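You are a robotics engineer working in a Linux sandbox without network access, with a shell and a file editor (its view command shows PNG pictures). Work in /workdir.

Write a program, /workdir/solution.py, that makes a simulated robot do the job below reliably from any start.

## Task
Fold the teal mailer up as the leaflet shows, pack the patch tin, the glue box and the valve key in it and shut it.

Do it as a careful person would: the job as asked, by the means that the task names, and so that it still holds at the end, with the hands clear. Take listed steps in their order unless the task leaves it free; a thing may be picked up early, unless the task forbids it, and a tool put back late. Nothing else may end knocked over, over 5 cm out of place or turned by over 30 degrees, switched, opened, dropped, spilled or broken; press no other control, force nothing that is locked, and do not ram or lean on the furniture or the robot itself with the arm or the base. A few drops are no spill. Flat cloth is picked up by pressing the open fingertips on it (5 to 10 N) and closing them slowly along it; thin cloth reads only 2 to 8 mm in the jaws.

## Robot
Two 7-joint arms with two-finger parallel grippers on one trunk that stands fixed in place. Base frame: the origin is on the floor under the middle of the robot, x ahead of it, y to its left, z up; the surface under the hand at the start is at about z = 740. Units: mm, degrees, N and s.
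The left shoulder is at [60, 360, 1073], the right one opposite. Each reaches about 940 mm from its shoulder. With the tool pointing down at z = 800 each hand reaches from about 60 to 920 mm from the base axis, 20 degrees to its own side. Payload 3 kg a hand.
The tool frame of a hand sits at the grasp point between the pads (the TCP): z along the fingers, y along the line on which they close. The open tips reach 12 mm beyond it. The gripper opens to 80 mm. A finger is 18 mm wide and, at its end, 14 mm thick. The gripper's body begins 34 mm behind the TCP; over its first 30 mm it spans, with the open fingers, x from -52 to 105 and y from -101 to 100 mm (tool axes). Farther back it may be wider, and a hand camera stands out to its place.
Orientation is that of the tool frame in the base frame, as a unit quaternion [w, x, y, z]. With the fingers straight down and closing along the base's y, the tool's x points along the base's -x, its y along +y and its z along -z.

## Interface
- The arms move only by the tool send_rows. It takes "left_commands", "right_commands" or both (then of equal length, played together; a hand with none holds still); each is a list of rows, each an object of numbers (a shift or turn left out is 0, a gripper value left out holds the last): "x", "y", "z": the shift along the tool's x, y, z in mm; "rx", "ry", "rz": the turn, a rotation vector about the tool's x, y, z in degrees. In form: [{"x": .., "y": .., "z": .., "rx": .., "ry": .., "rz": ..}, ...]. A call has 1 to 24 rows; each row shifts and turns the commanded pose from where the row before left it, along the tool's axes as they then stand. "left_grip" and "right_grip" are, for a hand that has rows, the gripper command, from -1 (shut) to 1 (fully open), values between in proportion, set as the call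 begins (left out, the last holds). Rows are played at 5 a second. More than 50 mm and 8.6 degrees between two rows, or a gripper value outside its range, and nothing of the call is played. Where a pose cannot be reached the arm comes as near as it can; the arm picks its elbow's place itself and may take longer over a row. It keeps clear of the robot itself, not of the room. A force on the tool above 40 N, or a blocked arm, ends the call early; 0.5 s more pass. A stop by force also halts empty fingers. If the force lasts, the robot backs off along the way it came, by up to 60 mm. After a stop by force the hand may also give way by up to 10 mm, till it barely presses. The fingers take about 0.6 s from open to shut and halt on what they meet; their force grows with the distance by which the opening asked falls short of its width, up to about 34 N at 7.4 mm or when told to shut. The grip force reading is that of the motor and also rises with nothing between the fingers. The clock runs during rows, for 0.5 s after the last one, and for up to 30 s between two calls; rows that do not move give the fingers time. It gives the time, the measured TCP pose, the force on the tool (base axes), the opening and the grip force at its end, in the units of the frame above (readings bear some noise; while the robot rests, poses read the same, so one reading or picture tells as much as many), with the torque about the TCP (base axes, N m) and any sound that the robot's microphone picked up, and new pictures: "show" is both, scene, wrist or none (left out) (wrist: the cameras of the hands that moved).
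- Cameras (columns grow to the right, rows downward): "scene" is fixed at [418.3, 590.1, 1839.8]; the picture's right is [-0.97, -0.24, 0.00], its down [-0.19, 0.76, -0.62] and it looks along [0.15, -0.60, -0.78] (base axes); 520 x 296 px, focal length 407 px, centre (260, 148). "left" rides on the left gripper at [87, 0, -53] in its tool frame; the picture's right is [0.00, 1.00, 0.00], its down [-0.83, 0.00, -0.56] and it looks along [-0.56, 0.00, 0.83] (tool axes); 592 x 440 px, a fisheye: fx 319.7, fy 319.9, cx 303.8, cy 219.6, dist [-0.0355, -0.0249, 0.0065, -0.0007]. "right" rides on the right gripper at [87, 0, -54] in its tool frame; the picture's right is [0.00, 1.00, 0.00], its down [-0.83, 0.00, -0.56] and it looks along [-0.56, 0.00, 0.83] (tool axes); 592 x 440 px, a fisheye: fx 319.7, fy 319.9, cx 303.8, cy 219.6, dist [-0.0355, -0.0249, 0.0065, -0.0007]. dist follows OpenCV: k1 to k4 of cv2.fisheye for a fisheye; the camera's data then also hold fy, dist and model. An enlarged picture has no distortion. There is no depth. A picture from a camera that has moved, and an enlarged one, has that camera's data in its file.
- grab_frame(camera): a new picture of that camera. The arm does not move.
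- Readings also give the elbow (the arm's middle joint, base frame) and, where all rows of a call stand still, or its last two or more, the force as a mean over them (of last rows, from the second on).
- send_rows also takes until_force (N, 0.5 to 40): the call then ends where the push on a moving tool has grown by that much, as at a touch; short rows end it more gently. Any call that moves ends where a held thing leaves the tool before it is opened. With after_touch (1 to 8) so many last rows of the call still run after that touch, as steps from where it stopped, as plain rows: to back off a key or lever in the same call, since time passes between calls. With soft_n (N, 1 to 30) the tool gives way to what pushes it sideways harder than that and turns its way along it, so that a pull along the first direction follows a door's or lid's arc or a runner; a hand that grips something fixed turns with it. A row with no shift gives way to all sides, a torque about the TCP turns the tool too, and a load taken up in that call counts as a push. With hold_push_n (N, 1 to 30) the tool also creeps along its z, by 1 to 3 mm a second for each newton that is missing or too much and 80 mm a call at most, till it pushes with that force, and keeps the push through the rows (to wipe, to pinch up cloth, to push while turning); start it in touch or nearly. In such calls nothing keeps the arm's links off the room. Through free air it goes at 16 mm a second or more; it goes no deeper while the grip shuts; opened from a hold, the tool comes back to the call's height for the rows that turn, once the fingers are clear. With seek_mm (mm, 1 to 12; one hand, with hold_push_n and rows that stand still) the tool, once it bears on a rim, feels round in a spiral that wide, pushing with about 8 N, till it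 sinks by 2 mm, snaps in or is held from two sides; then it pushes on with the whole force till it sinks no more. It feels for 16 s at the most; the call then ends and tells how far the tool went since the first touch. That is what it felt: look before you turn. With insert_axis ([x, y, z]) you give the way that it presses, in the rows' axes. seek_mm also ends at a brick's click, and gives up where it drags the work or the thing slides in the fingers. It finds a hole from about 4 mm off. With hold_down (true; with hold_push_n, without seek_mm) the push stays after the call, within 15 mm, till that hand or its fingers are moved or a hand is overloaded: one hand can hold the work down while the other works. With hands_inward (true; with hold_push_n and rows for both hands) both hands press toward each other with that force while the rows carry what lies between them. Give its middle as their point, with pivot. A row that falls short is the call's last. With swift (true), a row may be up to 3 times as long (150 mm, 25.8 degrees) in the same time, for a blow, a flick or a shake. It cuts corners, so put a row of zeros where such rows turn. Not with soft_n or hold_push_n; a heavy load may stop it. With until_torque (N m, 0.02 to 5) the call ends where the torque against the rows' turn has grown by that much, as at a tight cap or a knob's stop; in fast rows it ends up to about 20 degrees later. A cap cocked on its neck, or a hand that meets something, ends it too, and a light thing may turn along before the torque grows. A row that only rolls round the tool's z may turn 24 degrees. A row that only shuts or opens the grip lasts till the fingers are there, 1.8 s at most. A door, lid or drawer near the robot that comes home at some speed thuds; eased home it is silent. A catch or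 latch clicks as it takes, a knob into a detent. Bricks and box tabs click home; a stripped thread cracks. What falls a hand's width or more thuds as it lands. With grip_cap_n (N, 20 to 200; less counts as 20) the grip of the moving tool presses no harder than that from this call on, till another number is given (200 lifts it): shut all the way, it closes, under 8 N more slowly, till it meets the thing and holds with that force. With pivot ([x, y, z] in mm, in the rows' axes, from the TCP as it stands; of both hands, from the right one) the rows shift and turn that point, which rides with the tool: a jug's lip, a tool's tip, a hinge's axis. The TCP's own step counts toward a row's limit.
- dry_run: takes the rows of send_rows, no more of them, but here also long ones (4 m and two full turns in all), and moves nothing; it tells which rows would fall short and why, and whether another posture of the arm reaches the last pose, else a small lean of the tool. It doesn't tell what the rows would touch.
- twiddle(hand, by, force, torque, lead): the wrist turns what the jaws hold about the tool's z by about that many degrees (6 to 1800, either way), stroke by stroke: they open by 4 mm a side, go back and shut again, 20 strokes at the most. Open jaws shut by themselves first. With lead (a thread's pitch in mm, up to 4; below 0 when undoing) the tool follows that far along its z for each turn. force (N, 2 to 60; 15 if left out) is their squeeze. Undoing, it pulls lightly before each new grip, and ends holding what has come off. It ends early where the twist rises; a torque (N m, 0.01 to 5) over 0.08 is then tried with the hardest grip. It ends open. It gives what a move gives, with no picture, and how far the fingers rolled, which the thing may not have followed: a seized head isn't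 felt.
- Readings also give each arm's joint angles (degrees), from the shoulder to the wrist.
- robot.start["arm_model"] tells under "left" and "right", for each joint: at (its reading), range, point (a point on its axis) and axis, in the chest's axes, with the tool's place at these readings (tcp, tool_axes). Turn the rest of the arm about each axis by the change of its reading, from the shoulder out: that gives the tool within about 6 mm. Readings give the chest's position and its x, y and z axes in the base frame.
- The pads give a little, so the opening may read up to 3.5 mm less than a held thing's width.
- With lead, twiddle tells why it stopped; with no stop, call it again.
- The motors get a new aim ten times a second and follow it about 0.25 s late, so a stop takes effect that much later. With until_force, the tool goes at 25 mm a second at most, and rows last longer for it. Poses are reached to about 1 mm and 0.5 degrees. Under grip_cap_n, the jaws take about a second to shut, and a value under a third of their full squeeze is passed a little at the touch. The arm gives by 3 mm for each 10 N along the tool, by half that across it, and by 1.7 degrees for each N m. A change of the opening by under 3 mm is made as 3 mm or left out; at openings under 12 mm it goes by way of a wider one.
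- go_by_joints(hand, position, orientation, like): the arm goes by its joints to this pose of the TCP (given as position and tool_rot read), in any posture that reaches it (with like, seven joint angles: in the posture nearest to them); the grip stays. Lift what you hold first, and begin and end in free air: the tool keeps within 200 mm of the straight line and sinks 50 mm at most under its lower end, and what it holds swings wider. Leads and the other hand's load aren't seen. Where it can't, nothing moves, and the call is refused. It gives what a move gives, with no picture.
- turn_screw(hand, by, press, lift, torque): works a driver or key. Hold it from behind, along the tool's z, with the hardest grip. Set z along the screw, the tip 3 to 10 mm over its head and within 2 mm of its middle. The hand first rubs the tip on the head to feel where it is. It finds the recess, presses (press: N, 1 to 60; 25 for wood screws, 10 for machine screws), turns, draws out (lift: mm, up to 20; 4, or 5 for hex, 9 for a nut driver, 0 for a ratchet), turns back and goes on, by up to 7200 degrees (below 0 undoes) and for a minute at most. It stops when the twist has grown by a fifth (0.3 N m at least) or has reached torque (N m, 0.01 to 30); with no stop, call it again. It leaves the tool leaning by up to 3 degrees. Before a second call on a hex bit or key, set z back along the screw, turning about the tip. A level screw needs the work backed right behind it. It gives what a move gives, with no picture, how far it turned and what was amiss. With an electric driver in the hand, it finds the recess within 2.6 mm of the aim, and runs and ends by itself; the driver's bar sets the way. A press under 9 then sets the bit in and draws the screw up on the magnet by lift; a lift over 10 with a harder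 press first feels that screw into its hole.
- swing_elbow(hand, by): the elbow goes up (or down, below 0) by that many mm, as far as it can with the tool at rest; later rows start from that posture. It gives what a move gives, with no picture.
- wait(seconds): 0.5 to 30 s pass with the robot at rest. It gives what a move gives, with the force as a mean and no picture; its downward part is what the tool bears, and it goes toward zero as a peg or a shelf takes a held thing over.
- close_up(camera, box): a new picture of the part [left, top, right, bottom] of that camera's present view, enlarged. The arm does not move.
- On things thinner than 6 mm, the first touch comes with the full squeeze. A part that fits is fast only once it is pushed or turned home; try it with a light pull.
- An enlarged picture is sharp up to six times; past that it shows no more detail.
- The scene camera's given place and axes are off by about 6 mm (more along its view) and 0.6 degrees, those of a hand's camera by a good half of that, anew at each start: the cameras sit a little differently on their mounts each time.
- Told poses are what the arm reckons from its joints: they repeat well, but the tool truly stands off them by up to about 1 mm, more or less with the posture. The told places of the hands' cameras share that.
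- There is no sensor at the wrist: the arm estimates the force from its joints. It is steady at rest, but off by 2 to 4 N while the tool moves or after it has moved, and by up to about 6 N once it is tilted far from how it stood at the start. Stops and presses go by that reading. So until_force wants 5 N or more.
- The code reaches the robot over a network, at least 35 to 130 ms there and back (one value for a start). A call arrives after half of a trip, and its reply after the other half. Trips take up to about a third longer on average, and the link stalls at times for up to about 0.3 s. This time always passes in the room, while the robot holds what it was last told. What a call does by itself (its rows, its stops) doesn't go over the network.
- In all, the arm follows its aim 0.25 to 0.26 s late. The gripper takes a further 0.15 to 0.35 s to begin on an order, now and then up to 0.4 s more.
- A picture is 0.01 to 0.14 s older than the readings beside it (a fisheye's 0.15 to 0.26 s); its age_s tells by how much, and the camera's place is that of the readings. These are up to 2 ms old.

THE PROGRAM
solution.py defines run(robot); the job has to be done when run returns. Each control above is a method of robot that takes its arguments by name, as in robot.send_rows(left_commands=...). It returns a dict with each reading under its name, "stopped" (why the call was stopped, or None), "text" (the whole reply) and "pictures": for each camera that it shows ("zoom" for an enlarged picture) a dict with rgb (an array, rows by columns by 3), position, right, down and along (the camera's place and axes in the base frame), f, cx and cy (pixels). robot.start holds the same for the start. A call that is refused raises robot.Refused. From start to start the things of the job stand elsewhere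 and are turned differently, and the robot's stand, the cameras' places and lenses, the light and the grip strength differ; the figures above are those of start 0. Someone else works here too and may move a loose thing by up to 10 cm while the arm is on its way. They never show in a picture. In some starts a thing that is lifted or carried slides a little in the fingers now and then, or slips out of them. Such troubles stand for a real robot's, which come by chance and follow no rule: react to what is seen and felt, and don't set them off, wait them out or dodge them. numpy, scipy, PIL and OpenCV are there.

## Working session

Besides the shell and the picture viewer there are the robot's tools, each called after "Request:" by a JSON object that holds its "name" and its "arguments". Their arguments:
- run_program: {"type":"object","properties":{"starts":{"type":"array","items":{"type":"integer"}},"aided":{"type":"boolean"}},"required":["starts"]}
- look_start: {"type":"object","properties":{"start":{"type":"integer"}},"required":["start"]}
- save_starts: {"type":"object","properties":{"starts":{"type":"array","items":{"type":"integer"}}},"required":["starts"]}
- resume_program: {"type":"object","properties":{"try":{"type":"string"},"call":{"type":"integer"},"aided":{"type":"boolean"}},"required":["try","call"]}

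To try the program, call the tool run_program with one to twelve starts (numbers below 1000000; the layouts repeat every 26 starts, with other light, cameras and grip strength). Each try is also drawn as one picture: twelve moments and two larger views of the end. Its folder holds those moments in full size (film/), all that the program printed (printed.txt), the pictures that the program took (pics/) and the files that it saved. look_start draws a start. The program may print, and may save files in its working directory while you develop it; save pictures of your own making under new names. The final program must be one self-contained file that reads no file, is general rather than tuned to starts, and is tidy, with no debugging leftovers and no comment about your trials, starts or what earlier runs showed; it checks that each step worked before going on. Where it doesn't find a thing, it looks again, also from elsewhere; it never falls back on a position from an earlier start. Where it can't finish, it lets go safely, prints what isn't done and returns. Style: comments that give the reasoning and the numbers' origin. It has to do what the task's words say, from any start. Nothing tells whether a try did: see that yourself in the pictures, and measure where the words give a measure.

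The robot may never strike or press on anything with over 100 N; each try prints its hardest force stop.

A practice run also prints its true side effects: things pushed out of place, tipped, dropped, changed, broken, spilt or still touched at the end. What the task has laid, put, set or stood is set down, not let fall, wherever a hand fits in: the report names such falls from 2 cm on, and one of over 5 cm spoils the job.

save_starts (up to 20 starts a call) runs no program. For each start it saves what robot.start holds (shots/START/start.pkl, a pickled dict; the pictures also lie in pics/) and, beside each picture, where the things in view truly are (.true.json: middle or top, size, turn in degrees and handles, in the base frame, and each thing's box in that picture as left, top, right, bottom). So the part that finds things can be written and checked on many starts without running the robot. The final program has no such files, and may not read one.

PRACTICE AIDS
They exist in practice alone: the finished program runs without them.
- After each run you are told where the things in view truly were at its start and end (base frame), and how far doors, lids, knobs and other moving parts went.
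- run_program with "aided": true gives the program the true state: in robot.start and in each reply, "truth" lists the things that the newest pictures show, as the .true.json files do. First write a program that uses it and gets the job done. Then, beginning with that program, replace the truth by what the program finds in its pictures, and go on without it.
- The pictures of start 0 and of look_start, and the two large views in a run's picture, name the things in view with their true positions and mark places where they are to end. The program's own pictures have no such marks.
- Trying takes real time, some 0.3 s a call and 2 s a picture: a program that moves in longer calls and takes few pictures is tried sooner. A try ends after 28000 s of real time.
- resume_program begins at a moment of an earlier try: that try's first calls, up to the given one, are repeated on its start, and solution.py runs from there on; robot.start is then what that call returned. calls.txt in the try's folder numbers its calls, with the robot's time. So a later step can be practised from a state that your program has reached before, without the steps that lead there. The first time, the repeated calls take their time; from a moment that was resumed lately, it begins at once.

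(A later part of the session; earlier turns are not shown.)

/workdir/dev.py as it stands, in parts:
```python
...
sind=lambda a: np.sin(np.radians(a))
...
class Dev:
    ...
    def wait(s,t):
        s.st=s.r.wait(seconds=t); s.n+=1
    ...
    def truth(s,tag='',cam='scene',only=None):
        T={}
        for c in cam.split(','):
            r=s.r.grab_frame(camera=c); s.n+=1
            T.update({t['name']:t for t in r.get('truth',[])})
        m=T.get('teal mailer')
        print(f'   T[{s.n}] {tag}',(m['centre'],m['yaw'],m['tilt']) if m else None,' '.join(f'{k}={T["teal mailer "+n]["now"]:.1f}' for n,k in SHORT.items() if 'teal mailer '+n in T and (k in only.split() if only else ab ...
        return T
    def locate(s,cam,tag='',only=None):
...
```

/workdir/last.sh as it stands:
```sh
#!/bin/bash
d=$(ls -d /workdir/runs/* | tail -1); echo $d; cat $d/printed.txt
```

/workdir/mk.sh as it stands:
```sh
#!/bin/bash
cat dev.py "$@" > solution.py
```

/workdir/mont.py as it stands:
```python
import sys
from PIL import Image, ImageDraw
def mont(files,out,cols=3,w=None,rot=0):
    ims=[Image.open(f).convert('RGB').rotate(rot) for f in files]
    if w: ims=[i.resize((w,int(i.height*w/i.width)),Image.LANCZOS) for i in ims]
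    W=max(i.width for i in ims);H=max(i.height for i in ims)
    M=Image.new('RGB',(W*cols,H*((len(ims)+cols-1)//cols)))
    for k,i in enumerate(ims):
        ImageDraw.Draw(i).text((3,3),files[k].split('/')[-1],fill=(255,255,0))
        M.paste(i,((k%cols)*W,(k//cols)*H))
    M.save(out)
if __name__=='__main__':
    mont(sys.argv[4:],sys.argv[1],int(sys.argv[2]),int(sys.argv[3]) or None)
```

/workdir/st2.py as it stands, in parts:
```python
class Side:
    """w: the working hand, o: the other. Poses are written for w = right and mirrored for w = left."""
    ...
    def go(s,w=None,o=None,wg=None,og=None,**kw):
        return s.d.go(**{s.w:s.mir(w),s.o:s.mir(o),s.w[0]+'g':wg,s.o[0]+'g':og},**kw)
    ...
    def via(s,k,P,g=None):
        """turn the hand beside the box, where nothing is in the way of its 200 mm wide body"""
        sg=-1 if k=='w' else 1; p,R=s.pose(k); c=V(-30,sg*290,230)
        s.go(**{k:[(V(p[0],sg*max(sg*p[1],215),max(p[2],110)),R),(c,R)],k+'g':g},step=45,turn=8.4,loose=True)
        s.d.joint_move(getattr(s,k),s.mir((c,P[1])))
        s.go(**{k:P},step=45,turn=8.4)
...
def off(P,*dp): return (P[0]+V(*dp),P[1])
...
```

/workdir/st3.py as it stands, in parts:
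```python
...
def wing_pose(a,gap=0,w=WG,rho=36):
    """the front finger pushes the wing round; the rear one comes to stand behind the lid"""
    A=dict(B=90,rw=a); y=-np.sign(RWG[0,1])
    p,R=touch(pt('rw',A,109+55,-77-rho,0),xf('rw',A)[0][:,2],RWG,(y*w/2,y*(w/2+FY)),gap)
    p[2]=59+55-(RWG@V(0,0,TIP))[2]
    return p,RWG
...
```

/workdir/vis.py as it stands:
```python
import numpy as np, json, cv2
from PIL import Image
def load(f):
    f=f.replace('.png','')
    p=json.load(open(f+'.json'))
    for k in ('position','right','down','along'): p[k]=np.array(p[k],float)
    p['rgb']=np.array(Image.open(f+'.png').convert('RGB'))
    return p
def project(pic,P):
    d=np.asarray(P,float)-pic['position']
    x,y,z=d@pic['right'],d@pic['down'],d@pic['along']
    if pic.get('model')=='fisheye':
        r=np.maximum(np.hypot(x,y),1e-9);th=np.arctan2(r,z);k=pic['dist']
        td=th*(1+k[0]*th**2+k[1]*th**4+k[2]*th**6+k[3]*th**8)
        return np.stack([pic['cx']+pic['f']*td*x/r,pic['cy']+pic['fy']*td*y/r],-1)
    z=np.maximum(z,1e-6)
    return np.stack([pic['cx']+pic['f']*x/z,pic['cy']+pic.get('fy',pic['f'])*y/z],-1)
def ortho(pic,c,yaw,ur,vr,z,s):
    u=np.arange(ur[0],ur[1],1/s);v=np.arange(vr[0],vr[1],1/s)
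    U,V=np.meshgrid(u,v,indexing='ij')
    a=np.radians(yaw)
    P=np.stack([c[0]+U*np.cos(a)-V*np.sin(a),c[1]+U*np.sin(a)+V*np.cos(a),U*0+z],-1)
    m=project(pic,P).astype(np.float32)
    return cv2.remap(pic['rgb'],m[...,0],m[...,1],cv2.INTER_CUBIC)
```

Request:
{"name": "resume_program", "arguments": {"try": "056_start15", "call": 370, "aided": true}}

```text
start 15: the program ran to its end; ended at 546 s after 49 calls; force stops 0; side effects: none; picture: runs/058_start15/film.png
truly, at the start (base frame, mm): teal mailer middle [571.0, 50.0, 742.0], turned -90.0 degrees; patch tin middle [810.0, 338.0, 748.0], turned 35.0 degrees; teal mailer inside top [575.0, 50.0, 743.0], turned -90.0 degrees; glue box middle [575.0, -290.0, 748.0], turned 49.0 degrees; valve key middle [660.0, -222.0, 748.0], turned -101.0 degrees; teal mailer left inner wall middle [573.0, 232.0, 742.0], turned to -0.0 degrees (shut 90.0, open 0.0); teal mailer left wall top middle [573.0, 200.0, 742.0], turned to -0.0 degrees (shut 90.0, open 0.0); teal mailer left outer wall middle [572.0, 168.0, 742.0], turned to 0.0 degrees (shut 90.0, open 0.0); teal mailer left back ear middle [651.0, 157.0, 741.0], turned to 0.0 degrees (shut 90.0, open 0.0); teal mailer right inner wall middle [570.0, -131.0, 742.0], turned to -0.0 degrees (shut 90.0, open 0.0); teal mailer left front ear middle [493.0, 159.0, 742.0], turned to 0.0 degrees (shut 90.0, open 0.0); teal mailer right wall top middle [570.0, -99.0, 742.0], turned to -0.0 degrees (shut 90.0, open 0.0); teal mailer left lid wing middle [732.0, 147.0, 741.0], turned to 0.0 degrees (shut 90.0, open 0.0); teal mailer right outer wall middle [570.0, -67.0, 742.0], turned to 0.0 degrees (shut 90.0, open 0.0); teal mailer right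 front ear middle [491.0, -56.0, 742.0], turned to 0.0 degrees (shut 90.0, open 0.0); teal mailer right back ear middle [649.0, -58.0, 741.0], turned to -0.0 degrees (shut 90.0, open 0.0)
truly, at the end (base frame, mm): teal mailer middle [504.0, 35.0, 741.0], turned -85.0 degrees; patch tin middle [810.0, 338.0, 748.0], turned 35.0 degrees; glue box middle [510.0, -324.0, 748.0], turned 47.0 degrees; valve key middle [660.0, -222.0, 748.0], turned -101.0 degrees; teal mailer left wall top middle [496.0, 120.0, 800.0], turned to 85.0 degrees (shut 90.0, open 0.0); teal mailer lid middle [504.0, 35.0, 797.0], turned to 91.4 degrees (shut 90.0, open 0.0); teal mailer left outer wall middle [496.0, 123.0, 771.0], turned to 89.5 degrees (shut 90.0, open 0.0); teal mailer left inner wall middle [496.0, 116.0, 772.0], turned to 94.2 degrees (shut 90.0, open 0.0); teal mailer front wall middle [452.0, 31.0, 770.0], turned to 89.1 degrees (shut 90.0, open 0.0); teal mailer tuck flap middle [455.0, 31.0, 769.0], turned to 88.2 degrees (shut 90.0, open 0.0); teal mailer right wall top middle [511.0, -50.0, 800.0], turned to 81.5 degrees (shut 90.0, open 0.0); teal mailer right lid wing middle [511.0, -42.0, 776.0], turned to 89.0 degrees (shut 90.0, open 0.0); teal mailer right front ear middle [482.0, -52.0, 769.0], turned to 89.4 degrees (shut 90.0, open 0.0); teal mailer right inner wall middle [511.0, -46.0, 772.0], turned to 97.7 degrees (shut 90.0, open 0.0); teal mailer back wall middle [554.0, 40.0, 771.0], turned to 91.3 degrees (shut 90.0, open 0.0); teal mailer right outer wall middle [511.0, -53.0, 771.0], turned to 89.6 degrees (shut 90.0, open 0.0)
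truly, parts that move: teal mailer left inner wall turns from 90 (shut) to 0 (open) degrees: -0 at the start, -0 to 96.2 on the way, 94.2 at the end; teal mailer left wall top turns from 90 (shut) to 0 (open) degrees: -0 at the start, -0 to 85 on the way, 85 at the end; teal mailer left outer wall turns from 90 (shut) to 0 (open) degrees: 0 at the start, 0 to 90.2 on the way, 89.5 at the end; teal mailer left back ear turns from 90 (shut) to 0 (open) degrees: 0 at the start, 0 to 0 on the way, 0 at the end; teal mailer right inner wall turns from 90 (shut) to 0 (open) degrees: -0 at the start, -0 to 97.7 on the way, 97.7 at the end; teal mailer left front ear turns from 90 (shut) to 0 (open) degrees: 0 at the start, 0 to 89.8 on the way, 89.4 at the end; teal mailer right wall top turns from 90 (shut) to 0 (open) degrees: -0 at the start, -0 to 81.5 on the way, 81.5 at the end; teal mailer left lid wing turns from 90 (shut) to 0 (open) degrees: 0 at the start, 0 to 93.7 on the way, 89 at the end
0, 35.0, 741.0], -85.0, 0) F=89.5 B=91.3 lid=39.7 lw=87.8 rw=87.6 tuck=112.1
  ! 18 stopped in row 10 (right hand): the held thing left the tool; the commanded pose is now the measured one
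[19 523s] lid 70: L p[-36.9 128.9 105.2] e[-0.  -0.2  0. ] F[-2.8 -0.7  2.8] w0.0/30.1 R p[-37.4   0.3  88.8] e[0.3 0.3 0.5] F[-0.2  0.   0. ] w30.9/0.5
   T[21]  ([519.0, 36.0, 741.0], -85.0, 0) F=89.5 lid=68.2 lw=88.4 rw=88.4 tuck=104.2
[22 525s] unlean: L p[-36.8 128.8 105.3] e[ 0.1 -0.3  0.1] F[-2.6 -1.   2.5] w0.0/29.9 R p[-40.1  -0.6  95.5] e[-0.1 -0.6  0.1] F[ 0.8 -0.6 -1.4] w30.9/0.6
   T[24]  ([515.0, 35.0, 741.0], -85.0, 0) F=89.5 lid=68.4 lw=88.4 rw=88.4 tuck=104.1
[25 526s] open: L p[-36.8 128.9 105.2] e[ 0.1 -0.2  0. ] F[-2.5 -1.   2.5] w0.0/29.5 R p[-42.4   0.2  95.5] e[-0.1  0.2  0.2] F[ 0.9 -1.   2.6] w39.8/0.6
   T[27]  ([513.0, 36.0, 741.0], -85.0, 0) F=89.5 lid=67.7 lw=88.4 rw=88.4 tuck=104.3
[28 528s] lid 80: L p[-36.9 129.  105.2] e[-0.  -0.1  0. ] F[-1.5 -1.9  1.8] w0.0/29.3 R p[-47.6  -0.6  86.1] e[-0.3 -0.6  0.3] F[-0.6 -1.2  2. ] w39.8/0.1
   T[30]  ([509.0, 35.0, 741.0], -85.0, 0) F=89.5 lid=77.7 lw=88.6 rw=88.6 tuck=99.8
[31 530s] lid 86: L p[-36.9 128.9 105.2] e[-0.  -0.2  0. ] F[-1.6 -1.8  1.8] w0.0/29.0 R p[-50.    0.   79.9] e[0.3 0.  0. ] F[ 0.4 -1.2  1.6] w39.8/0.1
   T[33]  ([507.0, 36.0, 741.0], -85.0, 0) F=89.5 lid=84.0 lw=88.8 rw=88.8 tuck=95.2
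[34 531s] lid 90: L p[-36.9 128.9 105.2] e[-0.  -0.2  0. ] F[-1.6 -1.9  1.8] w0.0/29.7 R p[-51.7   0.4  78. ] e[0.  0.4 0.7] F[1.  0.  3.4] w39.8/0.0
   T[36]  ([504.0, 36.0, 741.0], -85.0, 0) F=89.1 lid=87.7 lw=88.9 rw=88.9 tuck=91.9
[37 532s] lid 92: L p[-36.9 128.9 105.2] e[-0.  -0.2  0. ] F[-1.6 -1.8  1.8] w0.0/29.4 R p[-52.1   0.3  76.1] e[0.1 0.3 1.3] F[ 1.5 -0.5  2.2] w39.8/0.1
   T[39]  ([504.0, 36.0, 741.0], -85.0, 0) F=89.1 lid=89.5 lw=88.9 rw=88.9 tuck=90.1
[40 534s] lid 94: L p[-36.9 128.9 105.2] e[-0.  -0.2  0. ] F[-1.5 -1.9  1.8] w0.0/29.4 R p[-52.1  -0.1  74. ] e[ 0.5 -0.1  1.7] F[ 1.  -0.6  3.6] w39.8/0.0
   T[42]  ([504.0, 35.0, 741.0], -85.0, 0) F=89.1 lid=91.4 lw=89.0 rw=89.0 tuck=88.2
[43 535s] free: L p[-36.7 129.  105.1] e[ 0.2 -0.1 -0.1] F[-1.2 -1.6  0.9] w0.0/29.7 R p[-52.8  -0.8 121.7] e[-0.2 -0.8 -0.6] F[ 0.1 -1.1 -1. ] w39.8/0.0
   T[45]  ([504.0, 35.0, 741.0], -85.0, 0) F=89.1 lid=91.4 lw=89.0 rw=89.0 tuck=88.2
   T[49]  ([504.0, 35.0, 741.0], -85.0, 0) F=89.1 B=91.3 lfe=89.4 rfe=89.4 lo=89.5 lt=85.0 li=94.2 ro=89.6 rt=81.5 ri=97.7 lid=91.4 lw=89.0 rw=89.0 tuck=88.2
```

```bash
cd /workdir; ./last.sh | cut -c1-200 | head -16; ls runs/058_start15/film
```

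```text
/workdir/runs/058_start15
   T[3]  ([514.0, 36.0, 742.0], -85.0, 0) F=89.5 B=89.7 lfe=89.5 lo=89.9 lt=83.0 li=96.2 rt=81.5 lid=-1.4 lw=87.7 rw=87.6 tuck=71.8
@@ close_lid 3
[8 513s] tuck 112: L p[-36.1  88.5  75.8] e[ 0.1 -0.5 -0.1] F[-3.3 -0.6 14.7] w0.0/29.5 R p[ 50.6   0.2 154.2] e[-0.2  0.2  1.2] F[-1.5 -0.9  3.1] w32.0/1.4
   T[10]  ([514.0, 36.0, 741.0], -85.0, 0) F=89.5 B=89.7 lid=0.3 lw=87.7 rw=87.6 tuck=108.4
[11 517s] lid 44: L p[-36.2  88.9  75.8] e[-0.  -0.1 -0.1] F[-2.  -0.5 14.2] w0.0/29.7 R p[-15.8   0.1 125.9] e[0.1 0.1 1.4] F[ 2.2 -0.2  3.7] w31.6/2.9
   T[13]  ([514.0, 35.0, 741.0], -85.0, 0) F=89.5 B=91.3 lid=39.0 lw=91.3 rw=87.6 tuck=112.1
[15 519s] let go: L p[-36.9 128.9 105.3] e[-0.8 -0.1 -3.6] F[-1.  -1.1  2.2] w0.0/30.7 R p[-16.3  -0.  125.1] e[-0.4 -0.   0.6] F[ 1.2 -2.2  4.6] w31.6/2.6
   T[17]  ([514.0, 35.0, 741.0], -85.0, 0) F=89.5 B=91.3 lid=39.7 lw=87.8 rw=87.6 tuck=112.1
  ! 18 stopped in row 10 (right hand): the held thing left the tool; the commanded pose is now the measured one
[19 523s] lid 70: L p[-36.9 128.9 105.2] e[-0.  -0.2  0. ] F[-2.8 -0.7  2.8] w0.0/30.1 R p[-37.4   0.3  88.8] e[0.3 0.3 0.5] F[-0.2  0.   0. ] w30.9/0.5
   T[21]  ([519.0, 36.0, 741.0], -85.0, 0) F=89.5 lid=68.2 lw=88.4 rw=88.4 tuck=104.2
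[22 525s] unlean: L p[-36.8 128.8 105.3] e[ 0.1 -0.3  0.1] F[-2.6 -1.   2.5] w0.0/29.9 R p[-40.1  -0.6  95.5] e[-0.1 -0.6  0.1] F[ 0.8 -0.6 -1.4] w30.9/0.6
   T[24]  ([515.0, 35.0, 741.0], -85.0, 0) F=89.5 lid=68.4 lw=88.4 rw=88.4 tuck=104.1
[25 526s] open: L p[-36.8 128.9 105.2] e[ 0.1 -0.2  0. ] F[-2.5 -1.   2.5] w0.0/29.5 R p[-42.4   0.2  95.5] e[-0.1  0.2  0.2] F[ 0.9 -1.   2.6] w39.8/0.6
   T[27]  ([513.0, 36.0, 741.0], -85.0, 0) F=89.5 lid=67.7 lw=88.4 rw=88.4 tuck=104.3
00_500s.png
01_502s.png
02_517s.png
03_519s.png
04_523s.png
05_527s.png
06_528s.png
07_531s.png
08_533s.png
09_534s.png
10_546s.png
11_546s.png
```

View /workdir/runs/058_start15/film.png

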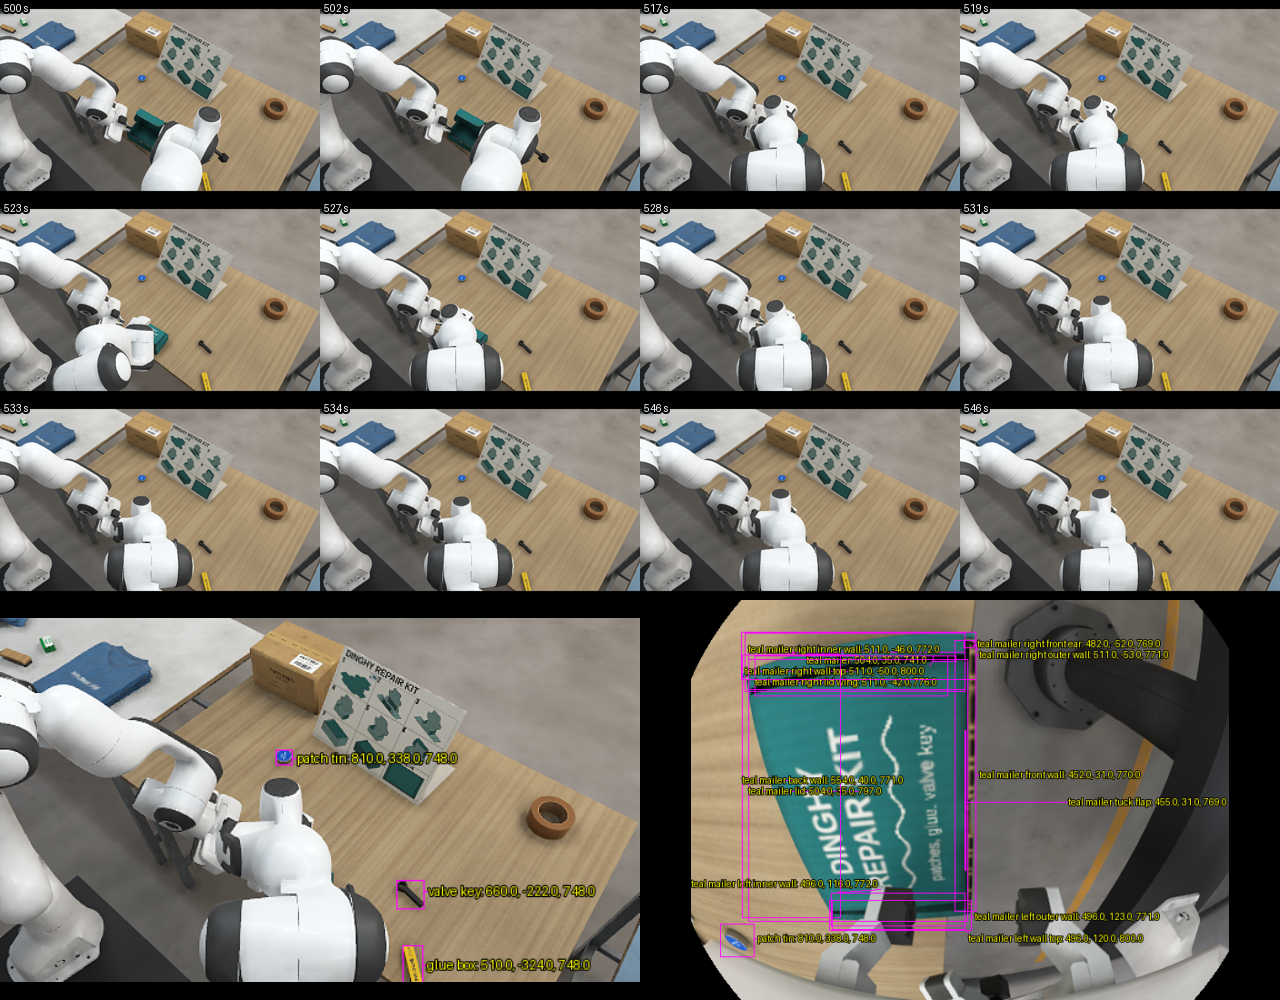

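```bash
cd /workdir; cat tab.py; ls shots/3 shots/3/pics; python - <<'E'
import json,pickle
print(open('shots/3/pics/000_scene.true.json').read()[:1500])
s=pickle.load(open('shots/3/start.pkl','rb')); print([k for k in s]); print({k:v for k,v in s['pictures']['left'].items() if k!='rgb'})
E
```

```text
import json,pickle,numpy as np
for s in range(26):
    T={}
    for c in ['scene','left','right']:
        for t in json.load(open(f'shots/{s}/pics/000_{c}.true.json'))['things']: T[t['name']]=t
    st=pickle.load(open(f'shots/{s}/start.pkl','rb'))
    print(s,'L',st['left_position'],'R',st['right_position'],'chest',st['chest position'])
    for n in ['teal mailer','patch tin','glue box','valve key']:
        t=T.get(n)
        print('    ',n,(t['centre'],t['size'],t['yaw'],t['foot_top_z']) if t else None)
    print('    others',[n for n in T if not n.startswith('teal') and n not in ['patch tin','glue box','valve key']])
shots/3:
pics
start.pkl

shots/3/pics:
000_left.json
000_left.png
000_left.true.json
000_right.json
000_right.png
000_right.true.json
000_scene.json
000_scene.png
000_scene.true.json
{"time_s": 0.0, "things": [{"name": "teal mailer", "centre": [523.0, -224.0, 742.0], "size": [176.0, 103.0, 3.0], "yaw": -81.0, "tilt": 0, "foot_top_z": [740.0, 743.0], "box": [228, 130, 275, 178]}, {"name": "patch tin", "centre": [540.0, 140.0, 748.0], "size": [50.0, 50.0, 16.0], "yaw": 179.0, "tilt": 0, "foot_top_z": [740.0, 756.0], "box": [257, 251, 276, 272]}, {"name": "teal mailer inside", "top": [527.0, -223.0, 743.0], "size": [132.0, 76.0], "yaw": -81.0}, {"name": "glue box", "centre": [500.0, -507.0, 748.0], "size": [90.0, 24.0, 16.0], "yaw": 54.0, "tilt": 0, "foot_top_z": [740.0, 756.0], "box": [236, 84, 253, 103]}, {"name": "valve key", "centre": [701.0, -490.0, 748.0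], "size": [84.0, 28.0, 16.0], "yaw": 128.0, "tilt": 0, "foot_top_z": [740.0, 756.0], "box": [183, 95, 200, 110]}, {"name": "teal mailer left inner wall", "centre": [494.0, -45.0, 742.0], "handles": [[490.0, -24.0, 742.0]], "moves": "turns", "axis": [0.99, 0.16, 0.0], "pivot": [498.0, -73.0, 742.0], "now": -0.0, "shut_open": [90.0, 0.0], "box": [251, 186, 288, 211]}, {"name": "teal mailer left wall top", "centre": [499.0, -76.0, 742.0], "moves": "turns", "axis": [0.99, 0.16, 0.0], "pivot": [499.0, -79.0, 742.0], "now": -0.0, "shut_open": [90.0, 0.0], "box": [251, 185, 282, 195]}, {"name": "teal mailer left outer wall", "centre": [504.0, -108.0, 742.0], "moves": "turns", "axis": [0.99, 0.16, 0.0], "pivot": [509.0, -137.0, 742.0], "now": 0.0, "shut_open": [90.0, 0.0], "box": [244, 170, 283, 194]}, {"name"
['stopped', 'text', 'time_s', 'left_position', 'left_tool_rot', 'left_ft_force', 'left_ft_torque', 'left_grip_width', 'left_grasp_force', 'left_joint angles', 'left_elbow', 'right_position', 'right_tool_rot', 'right_ft_force', 'right_ft_torque', 'right_grip_width', 'right_grasp_force', 'right_joint angles', 'right_elbow', 'chest position', 'chest axes', 'pictures', 'arm_model']
{'position': array([ 397. ,  -33.9, 1112.6]), 'right': array([1.0e-04, 1.0e+00, 2.5e-03]), 'down': array([ 0.8282, -0.0015,  0.5604]), 'along': array([ 0.5604,  0.002 , -0.8282]), 'f': 319.7, 'cx': 303.8, 'cy': 219.6, 'fy': 319.9, 'dist': array([-0.0355, -0.0249,  0.0065, -0.0007]), 'model': 'fisheye', 'age_s': 0.184}
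```

```bash
cd /workdir; python mont.py pics/m.png 4 400 $(for i in 0 1 2 3 4 5 6 7 8 9 10 11 12 13 14 15 16 17 18 19; do echo shots/$i/pics/000_scene.png; done)
```

```text
(no output)
```

View /workdir/pics/m.png

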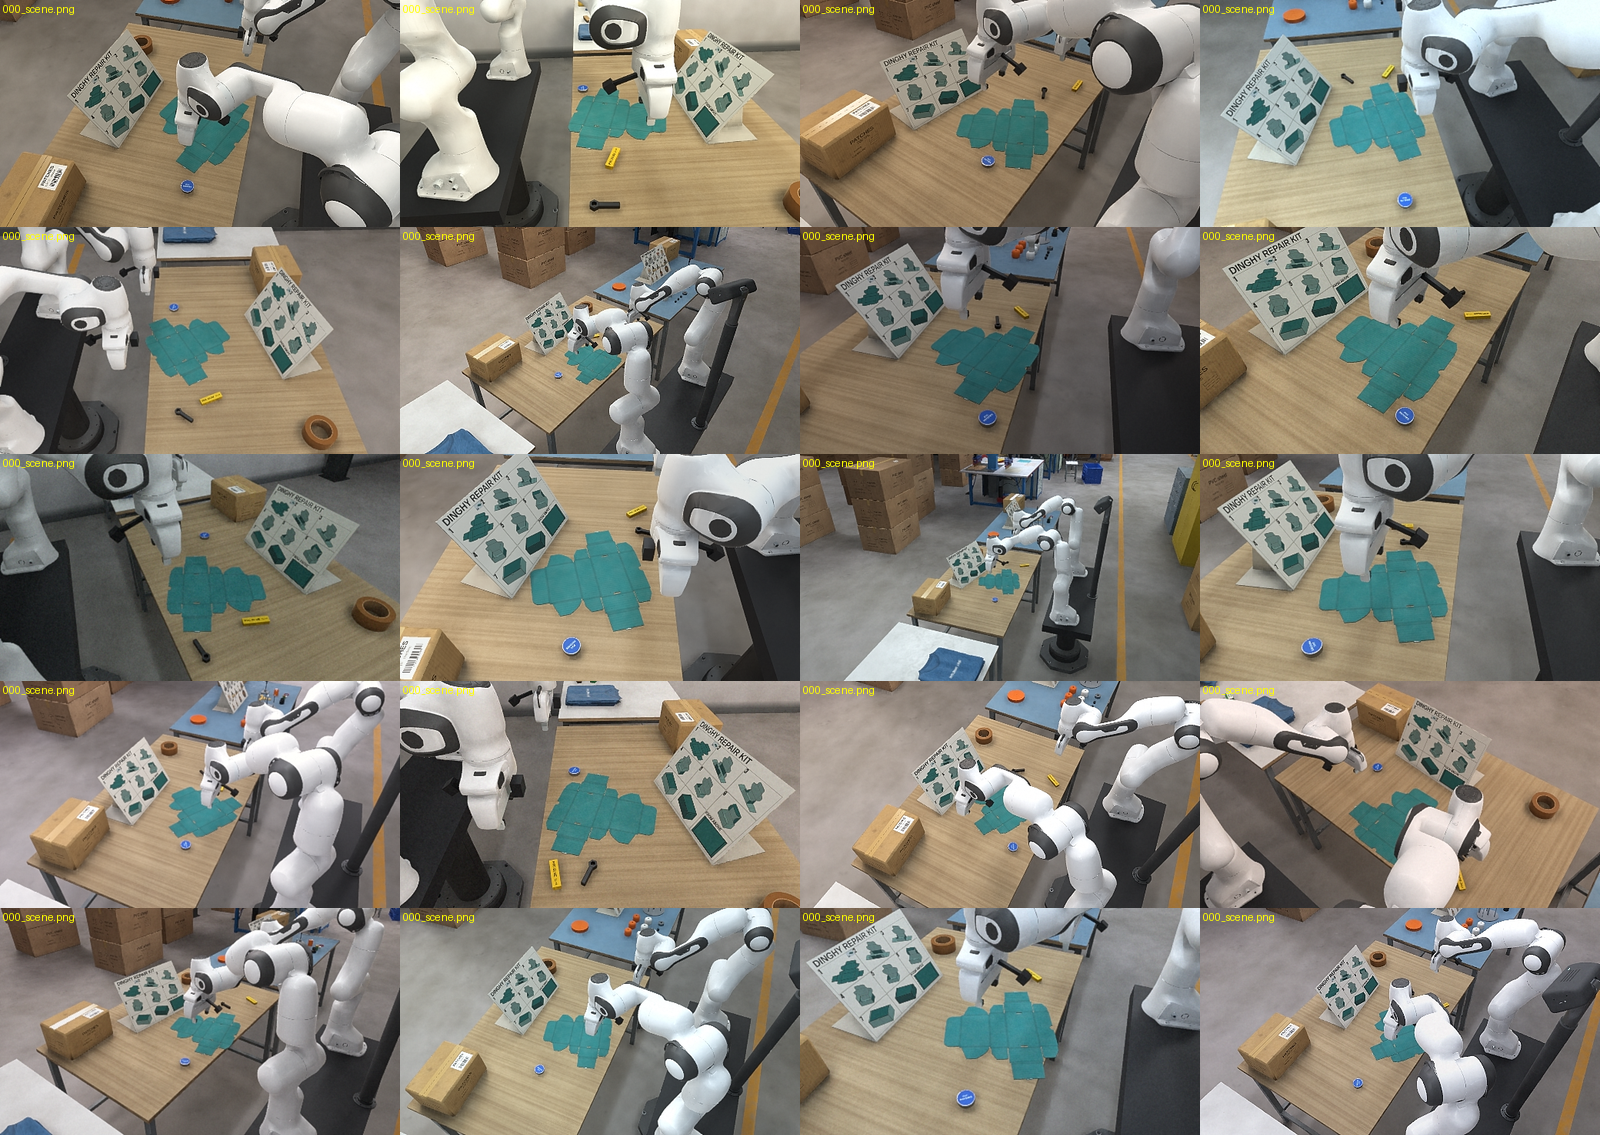

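```bash
cd /workdir; cat > t7.py <<'E'
from vis import *
import json,pickle
ims=[]
for s in range(26):
    T={}
    for c in ['scene','left','right']:
        for t in json.load(open(f'shots/{s}/pics/000_{c}.true.json'))['things']: T[t['name']]=t
    st=pickle.load(open(f'shots/{s}/start.pkl','rb'))
    p=load(f'shots/{s}/pics/000_scene'); im=ortho(p,(0,0),0,(300,1250),(-900,750),740,.2)[::-1,::-1].copy()
    q=lambda x,y:(int((750-y)*.2),int((1250-x)*.2))
    for x in (400,600,800,1000): cv2.line(im,q(x,750),q(x,-900),(255,255,255),1)
    for y in (-600,-300,0,300,600): cv2.line(im,q(300,y),q(1250,y),(255,255,255),1)
    cv2.putText(im,str(s),(3,14),0,.5,(255,0,0),2); ims.append(im)
    f=lambda n:(lambda t:f"({t['centre'][0]:.0f},{t['centre'][1]:.0f},{t['yaw']+90*(n=='teal mailer'):.0f})" if t else '-')(T.get(n))
    print(s,f('teal mailer'),T['teal mailer']['foot_top_z'][0],'tin',f('patch tin'),'glue',f('glue box'),'key',f('valve key'),'L',np.int32(st['left_position']),'R',np.int32(st['right_position']),st['chest position'][2],np.int32(st['left_elbow'])[2])
ims+=[ims[0]*0]*4
Image.fromarray(np.vstack([np.hstack(ims[i:i+5]) for i in range(0,30,5)])).save('pics/m.png')
E
python t7.py
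```

```text
0 (546,-165,-22) 740.0 tin (590,109,-172) glue (459,-467,111) key (573,-454,155) L [ 579   33 1037] R [ 475 -474  974] 1073.0 1362
1 (470,-61,-16) 740.0 tin (402,141,94) glue (490,-323,66) key (446,-501,-4) L [634  44 993] R [ 555 -410  998] 1073.0 1333
2 (571,-33,27) 740.0 tin (576,194,173) glue (507,-455,-88) key (614,-309,112) L [ 583  141 1076] R [ 515 -280 1001] 1073.1 1383
3 (523,-224,9) 740.0 tin (540,140,179) glue (500,-507,54) key (701,-490,128) L [ 483  -33 1058] R [ 406 -515 1019] 1072.9 1379
4 (616,50,27) 740.0 tin (607,324,-101) glue (755,-228,21) key (645,-298,-39) L [ 510  182 1010] R [ 461 -229 1054] 1073.1 1396
5 (574,-62,2) 740.0 tin (713,197,-168) glue (794,-274,-123) key (699,-385,-101) L [ 553  140 1016] R [ 485 -330  978] 1073.2 1386
6 (551,-71,-13) 740.0 tin (510,188,-118) glue (543,-387,134) key (622,-283,-71) L [ 570  103 1053] R [ 504 -344 1063] 1073.0 1380
7 (580,-29,-1) 740.0 tin (483,162,170) glue (481,-317,36) key (596,-383,-120) L [ 518   95 1055] R [ 531 -355 1066] 1073.0 1391
8 (614,-112,-23) 740.0 tin (804,213,41) glue (723,-351,-18) key (510,-377,96) L [ 648  173 1051] R [ 450 -264 1063] 1072.9 1362
9 (602,-142,17) 740.0 tin (692,129,52) glue (514,-473,-140) key (480,-351,165) L [483  49 991] R [ 476 -387 1006] 1073.2 1386
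10 (589,-3,19) 740.0 tin (596,318,-133) glue (510,-316,-150) key (701,-302,60) L [ 629  275 1018] R [ 600 -345 1014] 1073.0 1375
11 (548,-33,19) 740.0 tin (726,246,133) glue (640,-403,13) key (583,-288,-177) L [578 185 991] R [ 546 -296 1077] 1073.1 1380
12 (558,-57,-32) 740.0 tin (572,179,-55) glue (571,-320,99) key (717,-391,-35) L [480  65 981] R [ 421 -296 1013] 1073.2 1388
13 (596,-60,-17) 740.0 tin (556,159,-114) glue (510,-338,-79) key (608,-337,-116) L [ 480   69 1028] R [ 423 -328 1005] 1073.0 1393
14 (580,-56,-26) 740.0 tin (461,148,-58) glue (438,-360,147) key (661,-338,-146) L [ 674  152 1006] R [ 412 -323 1073] 1073.0 1338
15 (571,50,0) 740.0 tin (810,338,35) glue (575,-290,49) key (660,-222,-101) L [603 296 974] R [ 552 -246  996] 1073.1 1376
16 (617,-70,14) 740.0 tin (595,244,30) glue (625,-492,-25) key (728,-340,165) L [564 154 978] R [ 541 -440 1002] 1073.0 1378
17 (613,-23,16) 740.0 tin (765,284,-12) glue (597,-361,78) key (527,-245,-136) L [ 509  112 1058] R [ 440 -291 1011] 1073.0 1395
18 (512,-63,25) 740.0 tin (561,260,-139) glue (570,-383,148) key (754,-208,-108) L [566  93 994] R [ 436 -285  982] 1073.2 1372
19 (465,-114,-34) 740.0 tin (541,251,120) glue (412,-436,-118) key (647,-468,-46) L [ 405   59 1071] R [ 452 -429 1064] 1073.1 1399
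20 (611,-97,-13) 740.0 tin (688,248,-17) glue (668,-336,-2) key (842,-316,-76) L [ 559  172 1037] R [ 476 -273  973] 1073.0 1389
21 (579,-91,27) 740.0 tin (666,224,-27) glue (561,-323,174) key (546,-438,-2) L [ 653  107 1042] R [ 416 -309 1051] 1073.1 1347
22 (562,71,-2) 740.0 tin (455,262,148) glue (666,-201,167) key (481,-334,63) L [621 204 972] R [ 585 -310 1055] 1072.9 1364
23 (556,-111,21) 740.0 tin (636,196,149) glue (801,-238,32) key (803,-345,-15) L [ 479   77 1043] R [ 573 -326  999] 1073.0 1394
24 (496,-48,-25) 740.0 tin (456,175,81) glue (509,-456,37) key (571,-349,-155) L [ 554  105 1021] R [ 507 -331 1072] 1073.0 1382
25 (577,-69,7) 740.0 tin (618,298,167) glue (444,-200,109) key (731,-252,-154) L [573 211 976] R [ 611 -276 1023] 1072.9 1381
```

View /workdir/pics/m.png

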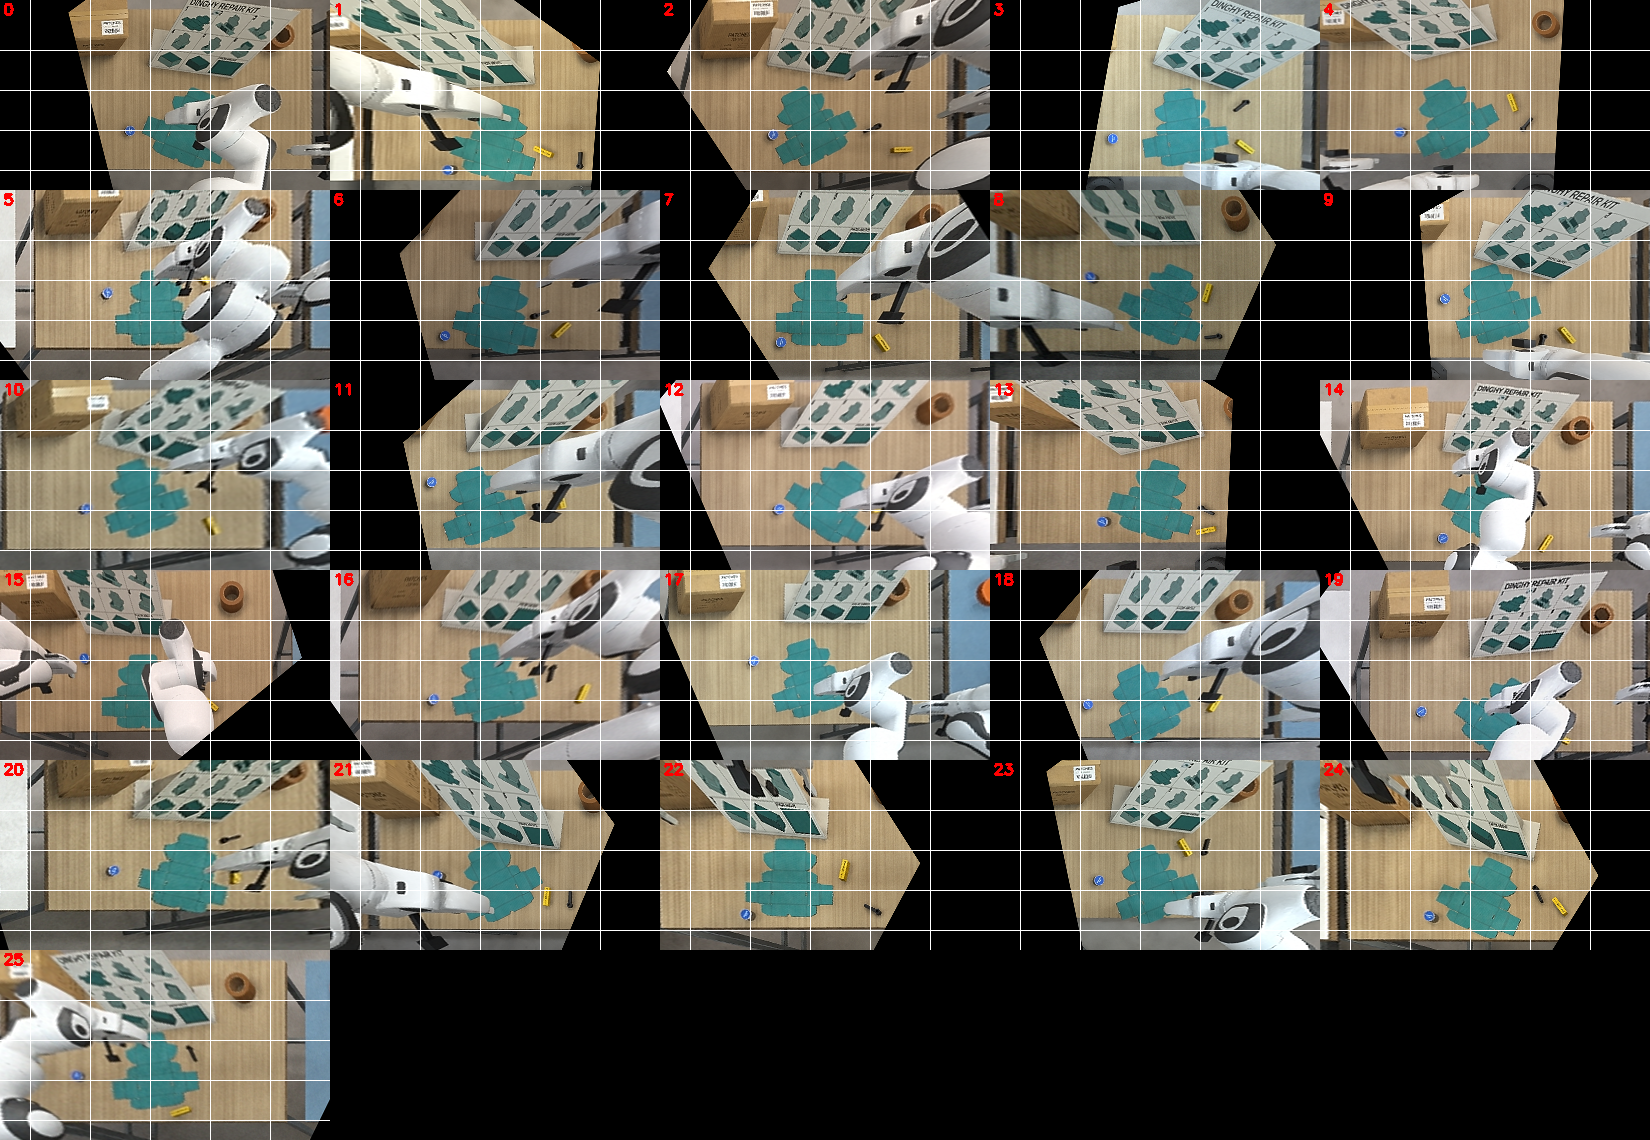

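```bash
cd /workdir; for s in 5 41 20 4; do echo == $s; cut -c1-230 runs/050_start$s/printed.txt | head -24; done; cat e7.py
```

```text
== 5
   T[3]  ([574.0, -62.0, 742.0], -88.0, 0) 
[7 10s] hold: L p[ 0.7 -0.2 15.3] e[ 0.7 -0.2  7.1] F[-2.4  3.4 13.3] w79.8/0.1
  ! 9 stopped in row 2 (left hand): the force on the tool passed its limit at 40 N (the readings are from after the stop); the commanded pose is now the measured one
[9 14s] short: L p[-49.2  62.4  15.6] e[0. 0. 0.] F[0.1 0.6 0. ] w80.1/0.1 R p[-120.  -249.9  200.3] e[0.  0.1 0.3] F[ 0.1 -1.1  0. ] w80.1/0.0
{'left': [12.4, 41.4, 24.0, 115.1, -32.9, 29.9, -119.8], 'right': [0.5, -11.7, 5.9, 153.6, 1.8, 37.9, 2.4]}
ABORT
== 41
   T[3]  ([571.0, 51.0, 742.0], -90.0, 0) 
[7 10s] hold: L p[-0.1 -0.4 15.5] e[-0.1 -0.4  7.3] F[-6.8  2.7 17.1] w80.0/0.0
[9 14s] drag: L p[-50.4 -52.   15.4] e[4.2 0.4 7.2] F[ 5.6  4.  13.6] w80.0/0.0
   T[12]  ([527.0, 13.0, 742.0], -90.0, 0) 
[15 21s] hold: L p[ 0.4 -0.1 15.3] e[ 0.4 -0.1  7.1] F[-5.7  2.5 15.9] w80.0/0.0
[17 24s] drag: L p[ -6.1 -13.3  15.3] e[4.  1.4 7.1] F[ 3.3  4.9 13.6] w80.0/0.0
   T[20]  ([521.0, 2.0, 742.0], -90.0, 0) 
[24 33s] hold: L p[78.4  0.7 16.3] e[0.5 0.7 9. ] F[-6.2  5.2 20.3] w80.0/0.1
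[27 42s] base up: L p[79.5 -0.3 16.6] e[ 1.5 -0.3  9.3] F[-3.8  2.1 19.4] w80.0/0.1 R p[-75.3 -28.1  99.9] e[-1.2 -0.1 -0.2] F[-1.3  0.2  0.6] w0.0/31.0
   T[28]  ([534.0, 1.0, 774.0], -90.0, 39) F=5.8 B=38.7 lo=0.8 ro=0.7
   T[34]  ([523.0, 1.0, 754.0], -90.0, 14) F=1.3 B=13.9 lo=1.2 ro=1.2
[37 53s] hold: L p[16.3 22.  16.4] e[ 0.6 -0.   8.7] F[-7.9  5.6 23.1] w80.0/0.1
   T[38]  ([521.0, 1.0, 741.0], -90.0, 0) F=1.3 B=13.7 lo=0.8 ro=0.8
  ! 42 stopped in row 7 (right hand): the force on the tool passed its limit at 41 N (the readings are from after the stop); the commanded pose is now the measured one
[42 63s] short: L p[21.2 22.4 17.1] e[3.9 0.1 9.4] F[ 1.6  1.5 17.9] w80.0/0.0 R p[-17.1 -29.5  31.8] e[0. 0. 0.] F[-12.4  -5.5  28.9] w0.2/0.4
{'left': [6.1, 44.7, 28.0, 108.9, -21.9, 41.4, -132.9], 'right': [87.3, 47.9, -45.5, 136.4, -11.8, -14.7, 70.5]}
ABORT
== 20
   T[3]  ([611.0, -97.0, 742.0], -103.0, 0) 
[7 10s] hold: L p[-0.1 -0.8 15.4] e[-0.1 -0.8  7.2] F[-4.6  2.8 13.9] w80.0/0.0
[9 15s] drag: L p[-61.3  84.5  15.4] e[ 3.  -2.3  7.2] F[ 3.4 -1.2 13.5] w80.0/0.1
   T[12]  ([576.0, -27.0, 742.0], -99.0, 0) 
[15 22s] hold: L p[ 0.1 -0.7 15.6] e[ 0.1 -0.7  7.4] F[-5.   3.4 14.6] w80.0/0.0
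  ! 16 stopped in row 6 (left hand): the force on the tool passed its limit at 40 N (the readings are from after the stop); the commanded pose is now the measured one
[16 24s] short: L p[-8.5 23.6 15.5] e[0. 0. 0.] F[-0.1  1.7  0.9] w80.0/0.2 R p[ -93.4 -304.   199.9] e[ 0.2 -0.  -0.1] F[ 0.7  0.2 -0.8] w80.0/0.1
{'left': [10.2, 46.4, 25.4, 106.1, -33.0, 34.7, -124.4], 'right': [2.4, -16.1, 4.9, 158.2, 2.4, 37.8, 18.1]}
ABORT
== 4
   T[3]  ([616.0, 50.0, 742.0], -63.0, 0) 
[7 9s] hold: L p[ 0.4 -1.  15.8] e[ 0.4 -1.   7.6] F[-3.7  4.7 18.6] w80.0/0.0
[9 13s] drag: L p[-63.2 -25.5  15.7] e[ 4.  -2.   7.5] F[ 5.8  0.8 15.4] w79.8/0.1
   T[12]  ([578.0, 9.0, 742.0], -79.0, 0) 
[15 20s] hold: L p[ 0.3 -0.4 15.7] e[ 0.3 -0.4  7.5] F[-4.   5.6 18.3] w80.0/0.0
[17 23s] drag: L p[-9.2 -8.6 15.7] e[ 3.8 -1.5  7.5] F[ 4.9  0.6 14.7] w80.0/0.0
   T[20]  ([571.0, 2.0, 742.0], -85.0, 0) 
[23 29s] hold: L p[ 0.1 -1.1 15.7] e[ 0.1 -1.1  7.5] F[-5.5  2.8 17.7] w79.8/0.0
[25 32s] drag: L p[ 0.6 -2.6 15.7] e[ 4.5 -1.   7.5] F[ 3.4  1.3 15.7] w79.8/0.1
   T[28]  ([571.0, 1.0, 742.0], -87.0, 0) 
[32 40s] hold: L p[78.8 -0.3 16.8] e[ 0.8 -0.3  9.5] F[-5.3  4.3 18.2] w80.0/0.2
[35 48s] base up: L p[80.2 -0.9 16.7] e[ 2.2 -0.9  9.4] F[-3.2  2.8 19.7] w80.0/0.0 R p[-74.3 -28.4 101.1] e[-0.3 -0.4  1. ] F[-2.7  1.1 -1.7] w0.0/16.5
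   T[36]  ([585.0, 0.0, 775.0], -87.0, 40) F=5.6 B=39.1 lo=0.9 ro=0.9
   T[42]  ([574.0, 0.0, 754.0], -87.0, 14) F=1.4 B=13.9 lo=1.1 ro=1.2
[45 59s] hold: L p[16.7 20.8 16.8] e[ 1.  -1.2  9.1] F[-6.1  2.1 23. ] w80.0/0.0
   T[46]  ([573.0, -1.0, 741.0], -87.0, 0) F=1.3 B=13.8 lo=0.8 ro=0.8
[50 69s] F 167: L p[20.3 21.4 17.1] e[ 3.4 -1.5  9.4] F[ 2.1 -1.  17.3] w80.0/0.1 R p[-17.3 -29.1  29.4] e[-3.9  0.9  9.3] F[-14.5  -3.   22.1] w0.0/17.2
   T[51]  ([575.0, -1.0, 741.0], -86.0, 0) F=159.8 B=13.7 lfe=-73.6 rfe=-70.4
   T[58]  ([575.0, 0.0, 754.0], -86.0, 14) F=83.5 B=13.4 lfe=-34.7 rfe=-33.6
[65 93s] hold: L p[-7.1 -1.1 15.9] e[ 0.9 -1.1  7.7] F[-4.6  2.9 15.7] w79.8/0.0
   T[71]  ([574.0, 0.0, 742.0], -86.0, 0) F=83.4 B=29.0 lfe=-34.7 rfe=-33.6 lid=0.9 tuck=1.4
[75 112s] hold: L p[  0.5 190.8  16.8] e[ 0.5 -0.1  9. ] F[-7.8  2.3 24.9] w70.1/0.1
[76 117s] B 145: L p[  0.6 190.6  16.8] e[ 0.6 -0.3  9. ] F[-7.2  2.3 24.5] w70.1/0.0 R p[-84.6 -71.5 122.7] e[-1.1 -0.8  0.2] F[ 2.  -0.5  2.9] w0.0/17.3
   T[77]  ([572.0, 1.0, 755.0], -86.0, 7) F=83.4 lfe=-34.7 rfe=-33.6 lbe=-5.2 lo=3.8 lt=2.1 li=1.0 lid=14.0 tuck=1.4
def main(robot):
    d=Dev(robot); d.locate('left,right,scene')
    edge=450 if d.o[0]<600 else 500
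    d.go(left=(V(0,100,200),T(-90)),right=(V(-120,-250,200),D))
    drag(d,edge+70,0,0)
    reverse_lift(d); front_wall(d); back_wall(d)
```

```bash
cd /workdir; cat > e9.py <<'E'
def main(robot):
    d=Dev(robot); d.locate('left,right,scene'); s=Side(d,'right'); Q=wing_pose(0,12); tr=lambda t:d.truth(t,'scene','rw')
    s.via('w',off(Q,0,-70,30),WG); s.go(w=[off(Q,0,-60,0),Q],step=20)
    s.go(w=[wing_pose(a) for a in range(0,61,10)])
    for a,w in ((150,0),(150,25),(164,0),(164,25),(170,0),(176,0),(180,0),(180,20)):
        s.go(w=[wing_pose(a) for a in range(70,141,10)])
        g=3+36*sind(a); s.go(w=wing_pose(a,0,g),wg=g if a<180 else 0,step=5,still=4)
        if w: d.wait(w)
        tr('at %d for %d w %.1f F %.1f'%(a,w,d.st['right_grip_width'],d.st['right_grasp_force'])); s.go(w=wing_pose(140),wg=WG,step=5,still=2); s.go(w=[wing_pose(a) for a in range(130,59,-10)],still=2); tr('rest')
    d.wait(30); tr('30 s later')
E
./mk.sh geo.py st2.py st3.py e9.py
```

```text
(no output)
```

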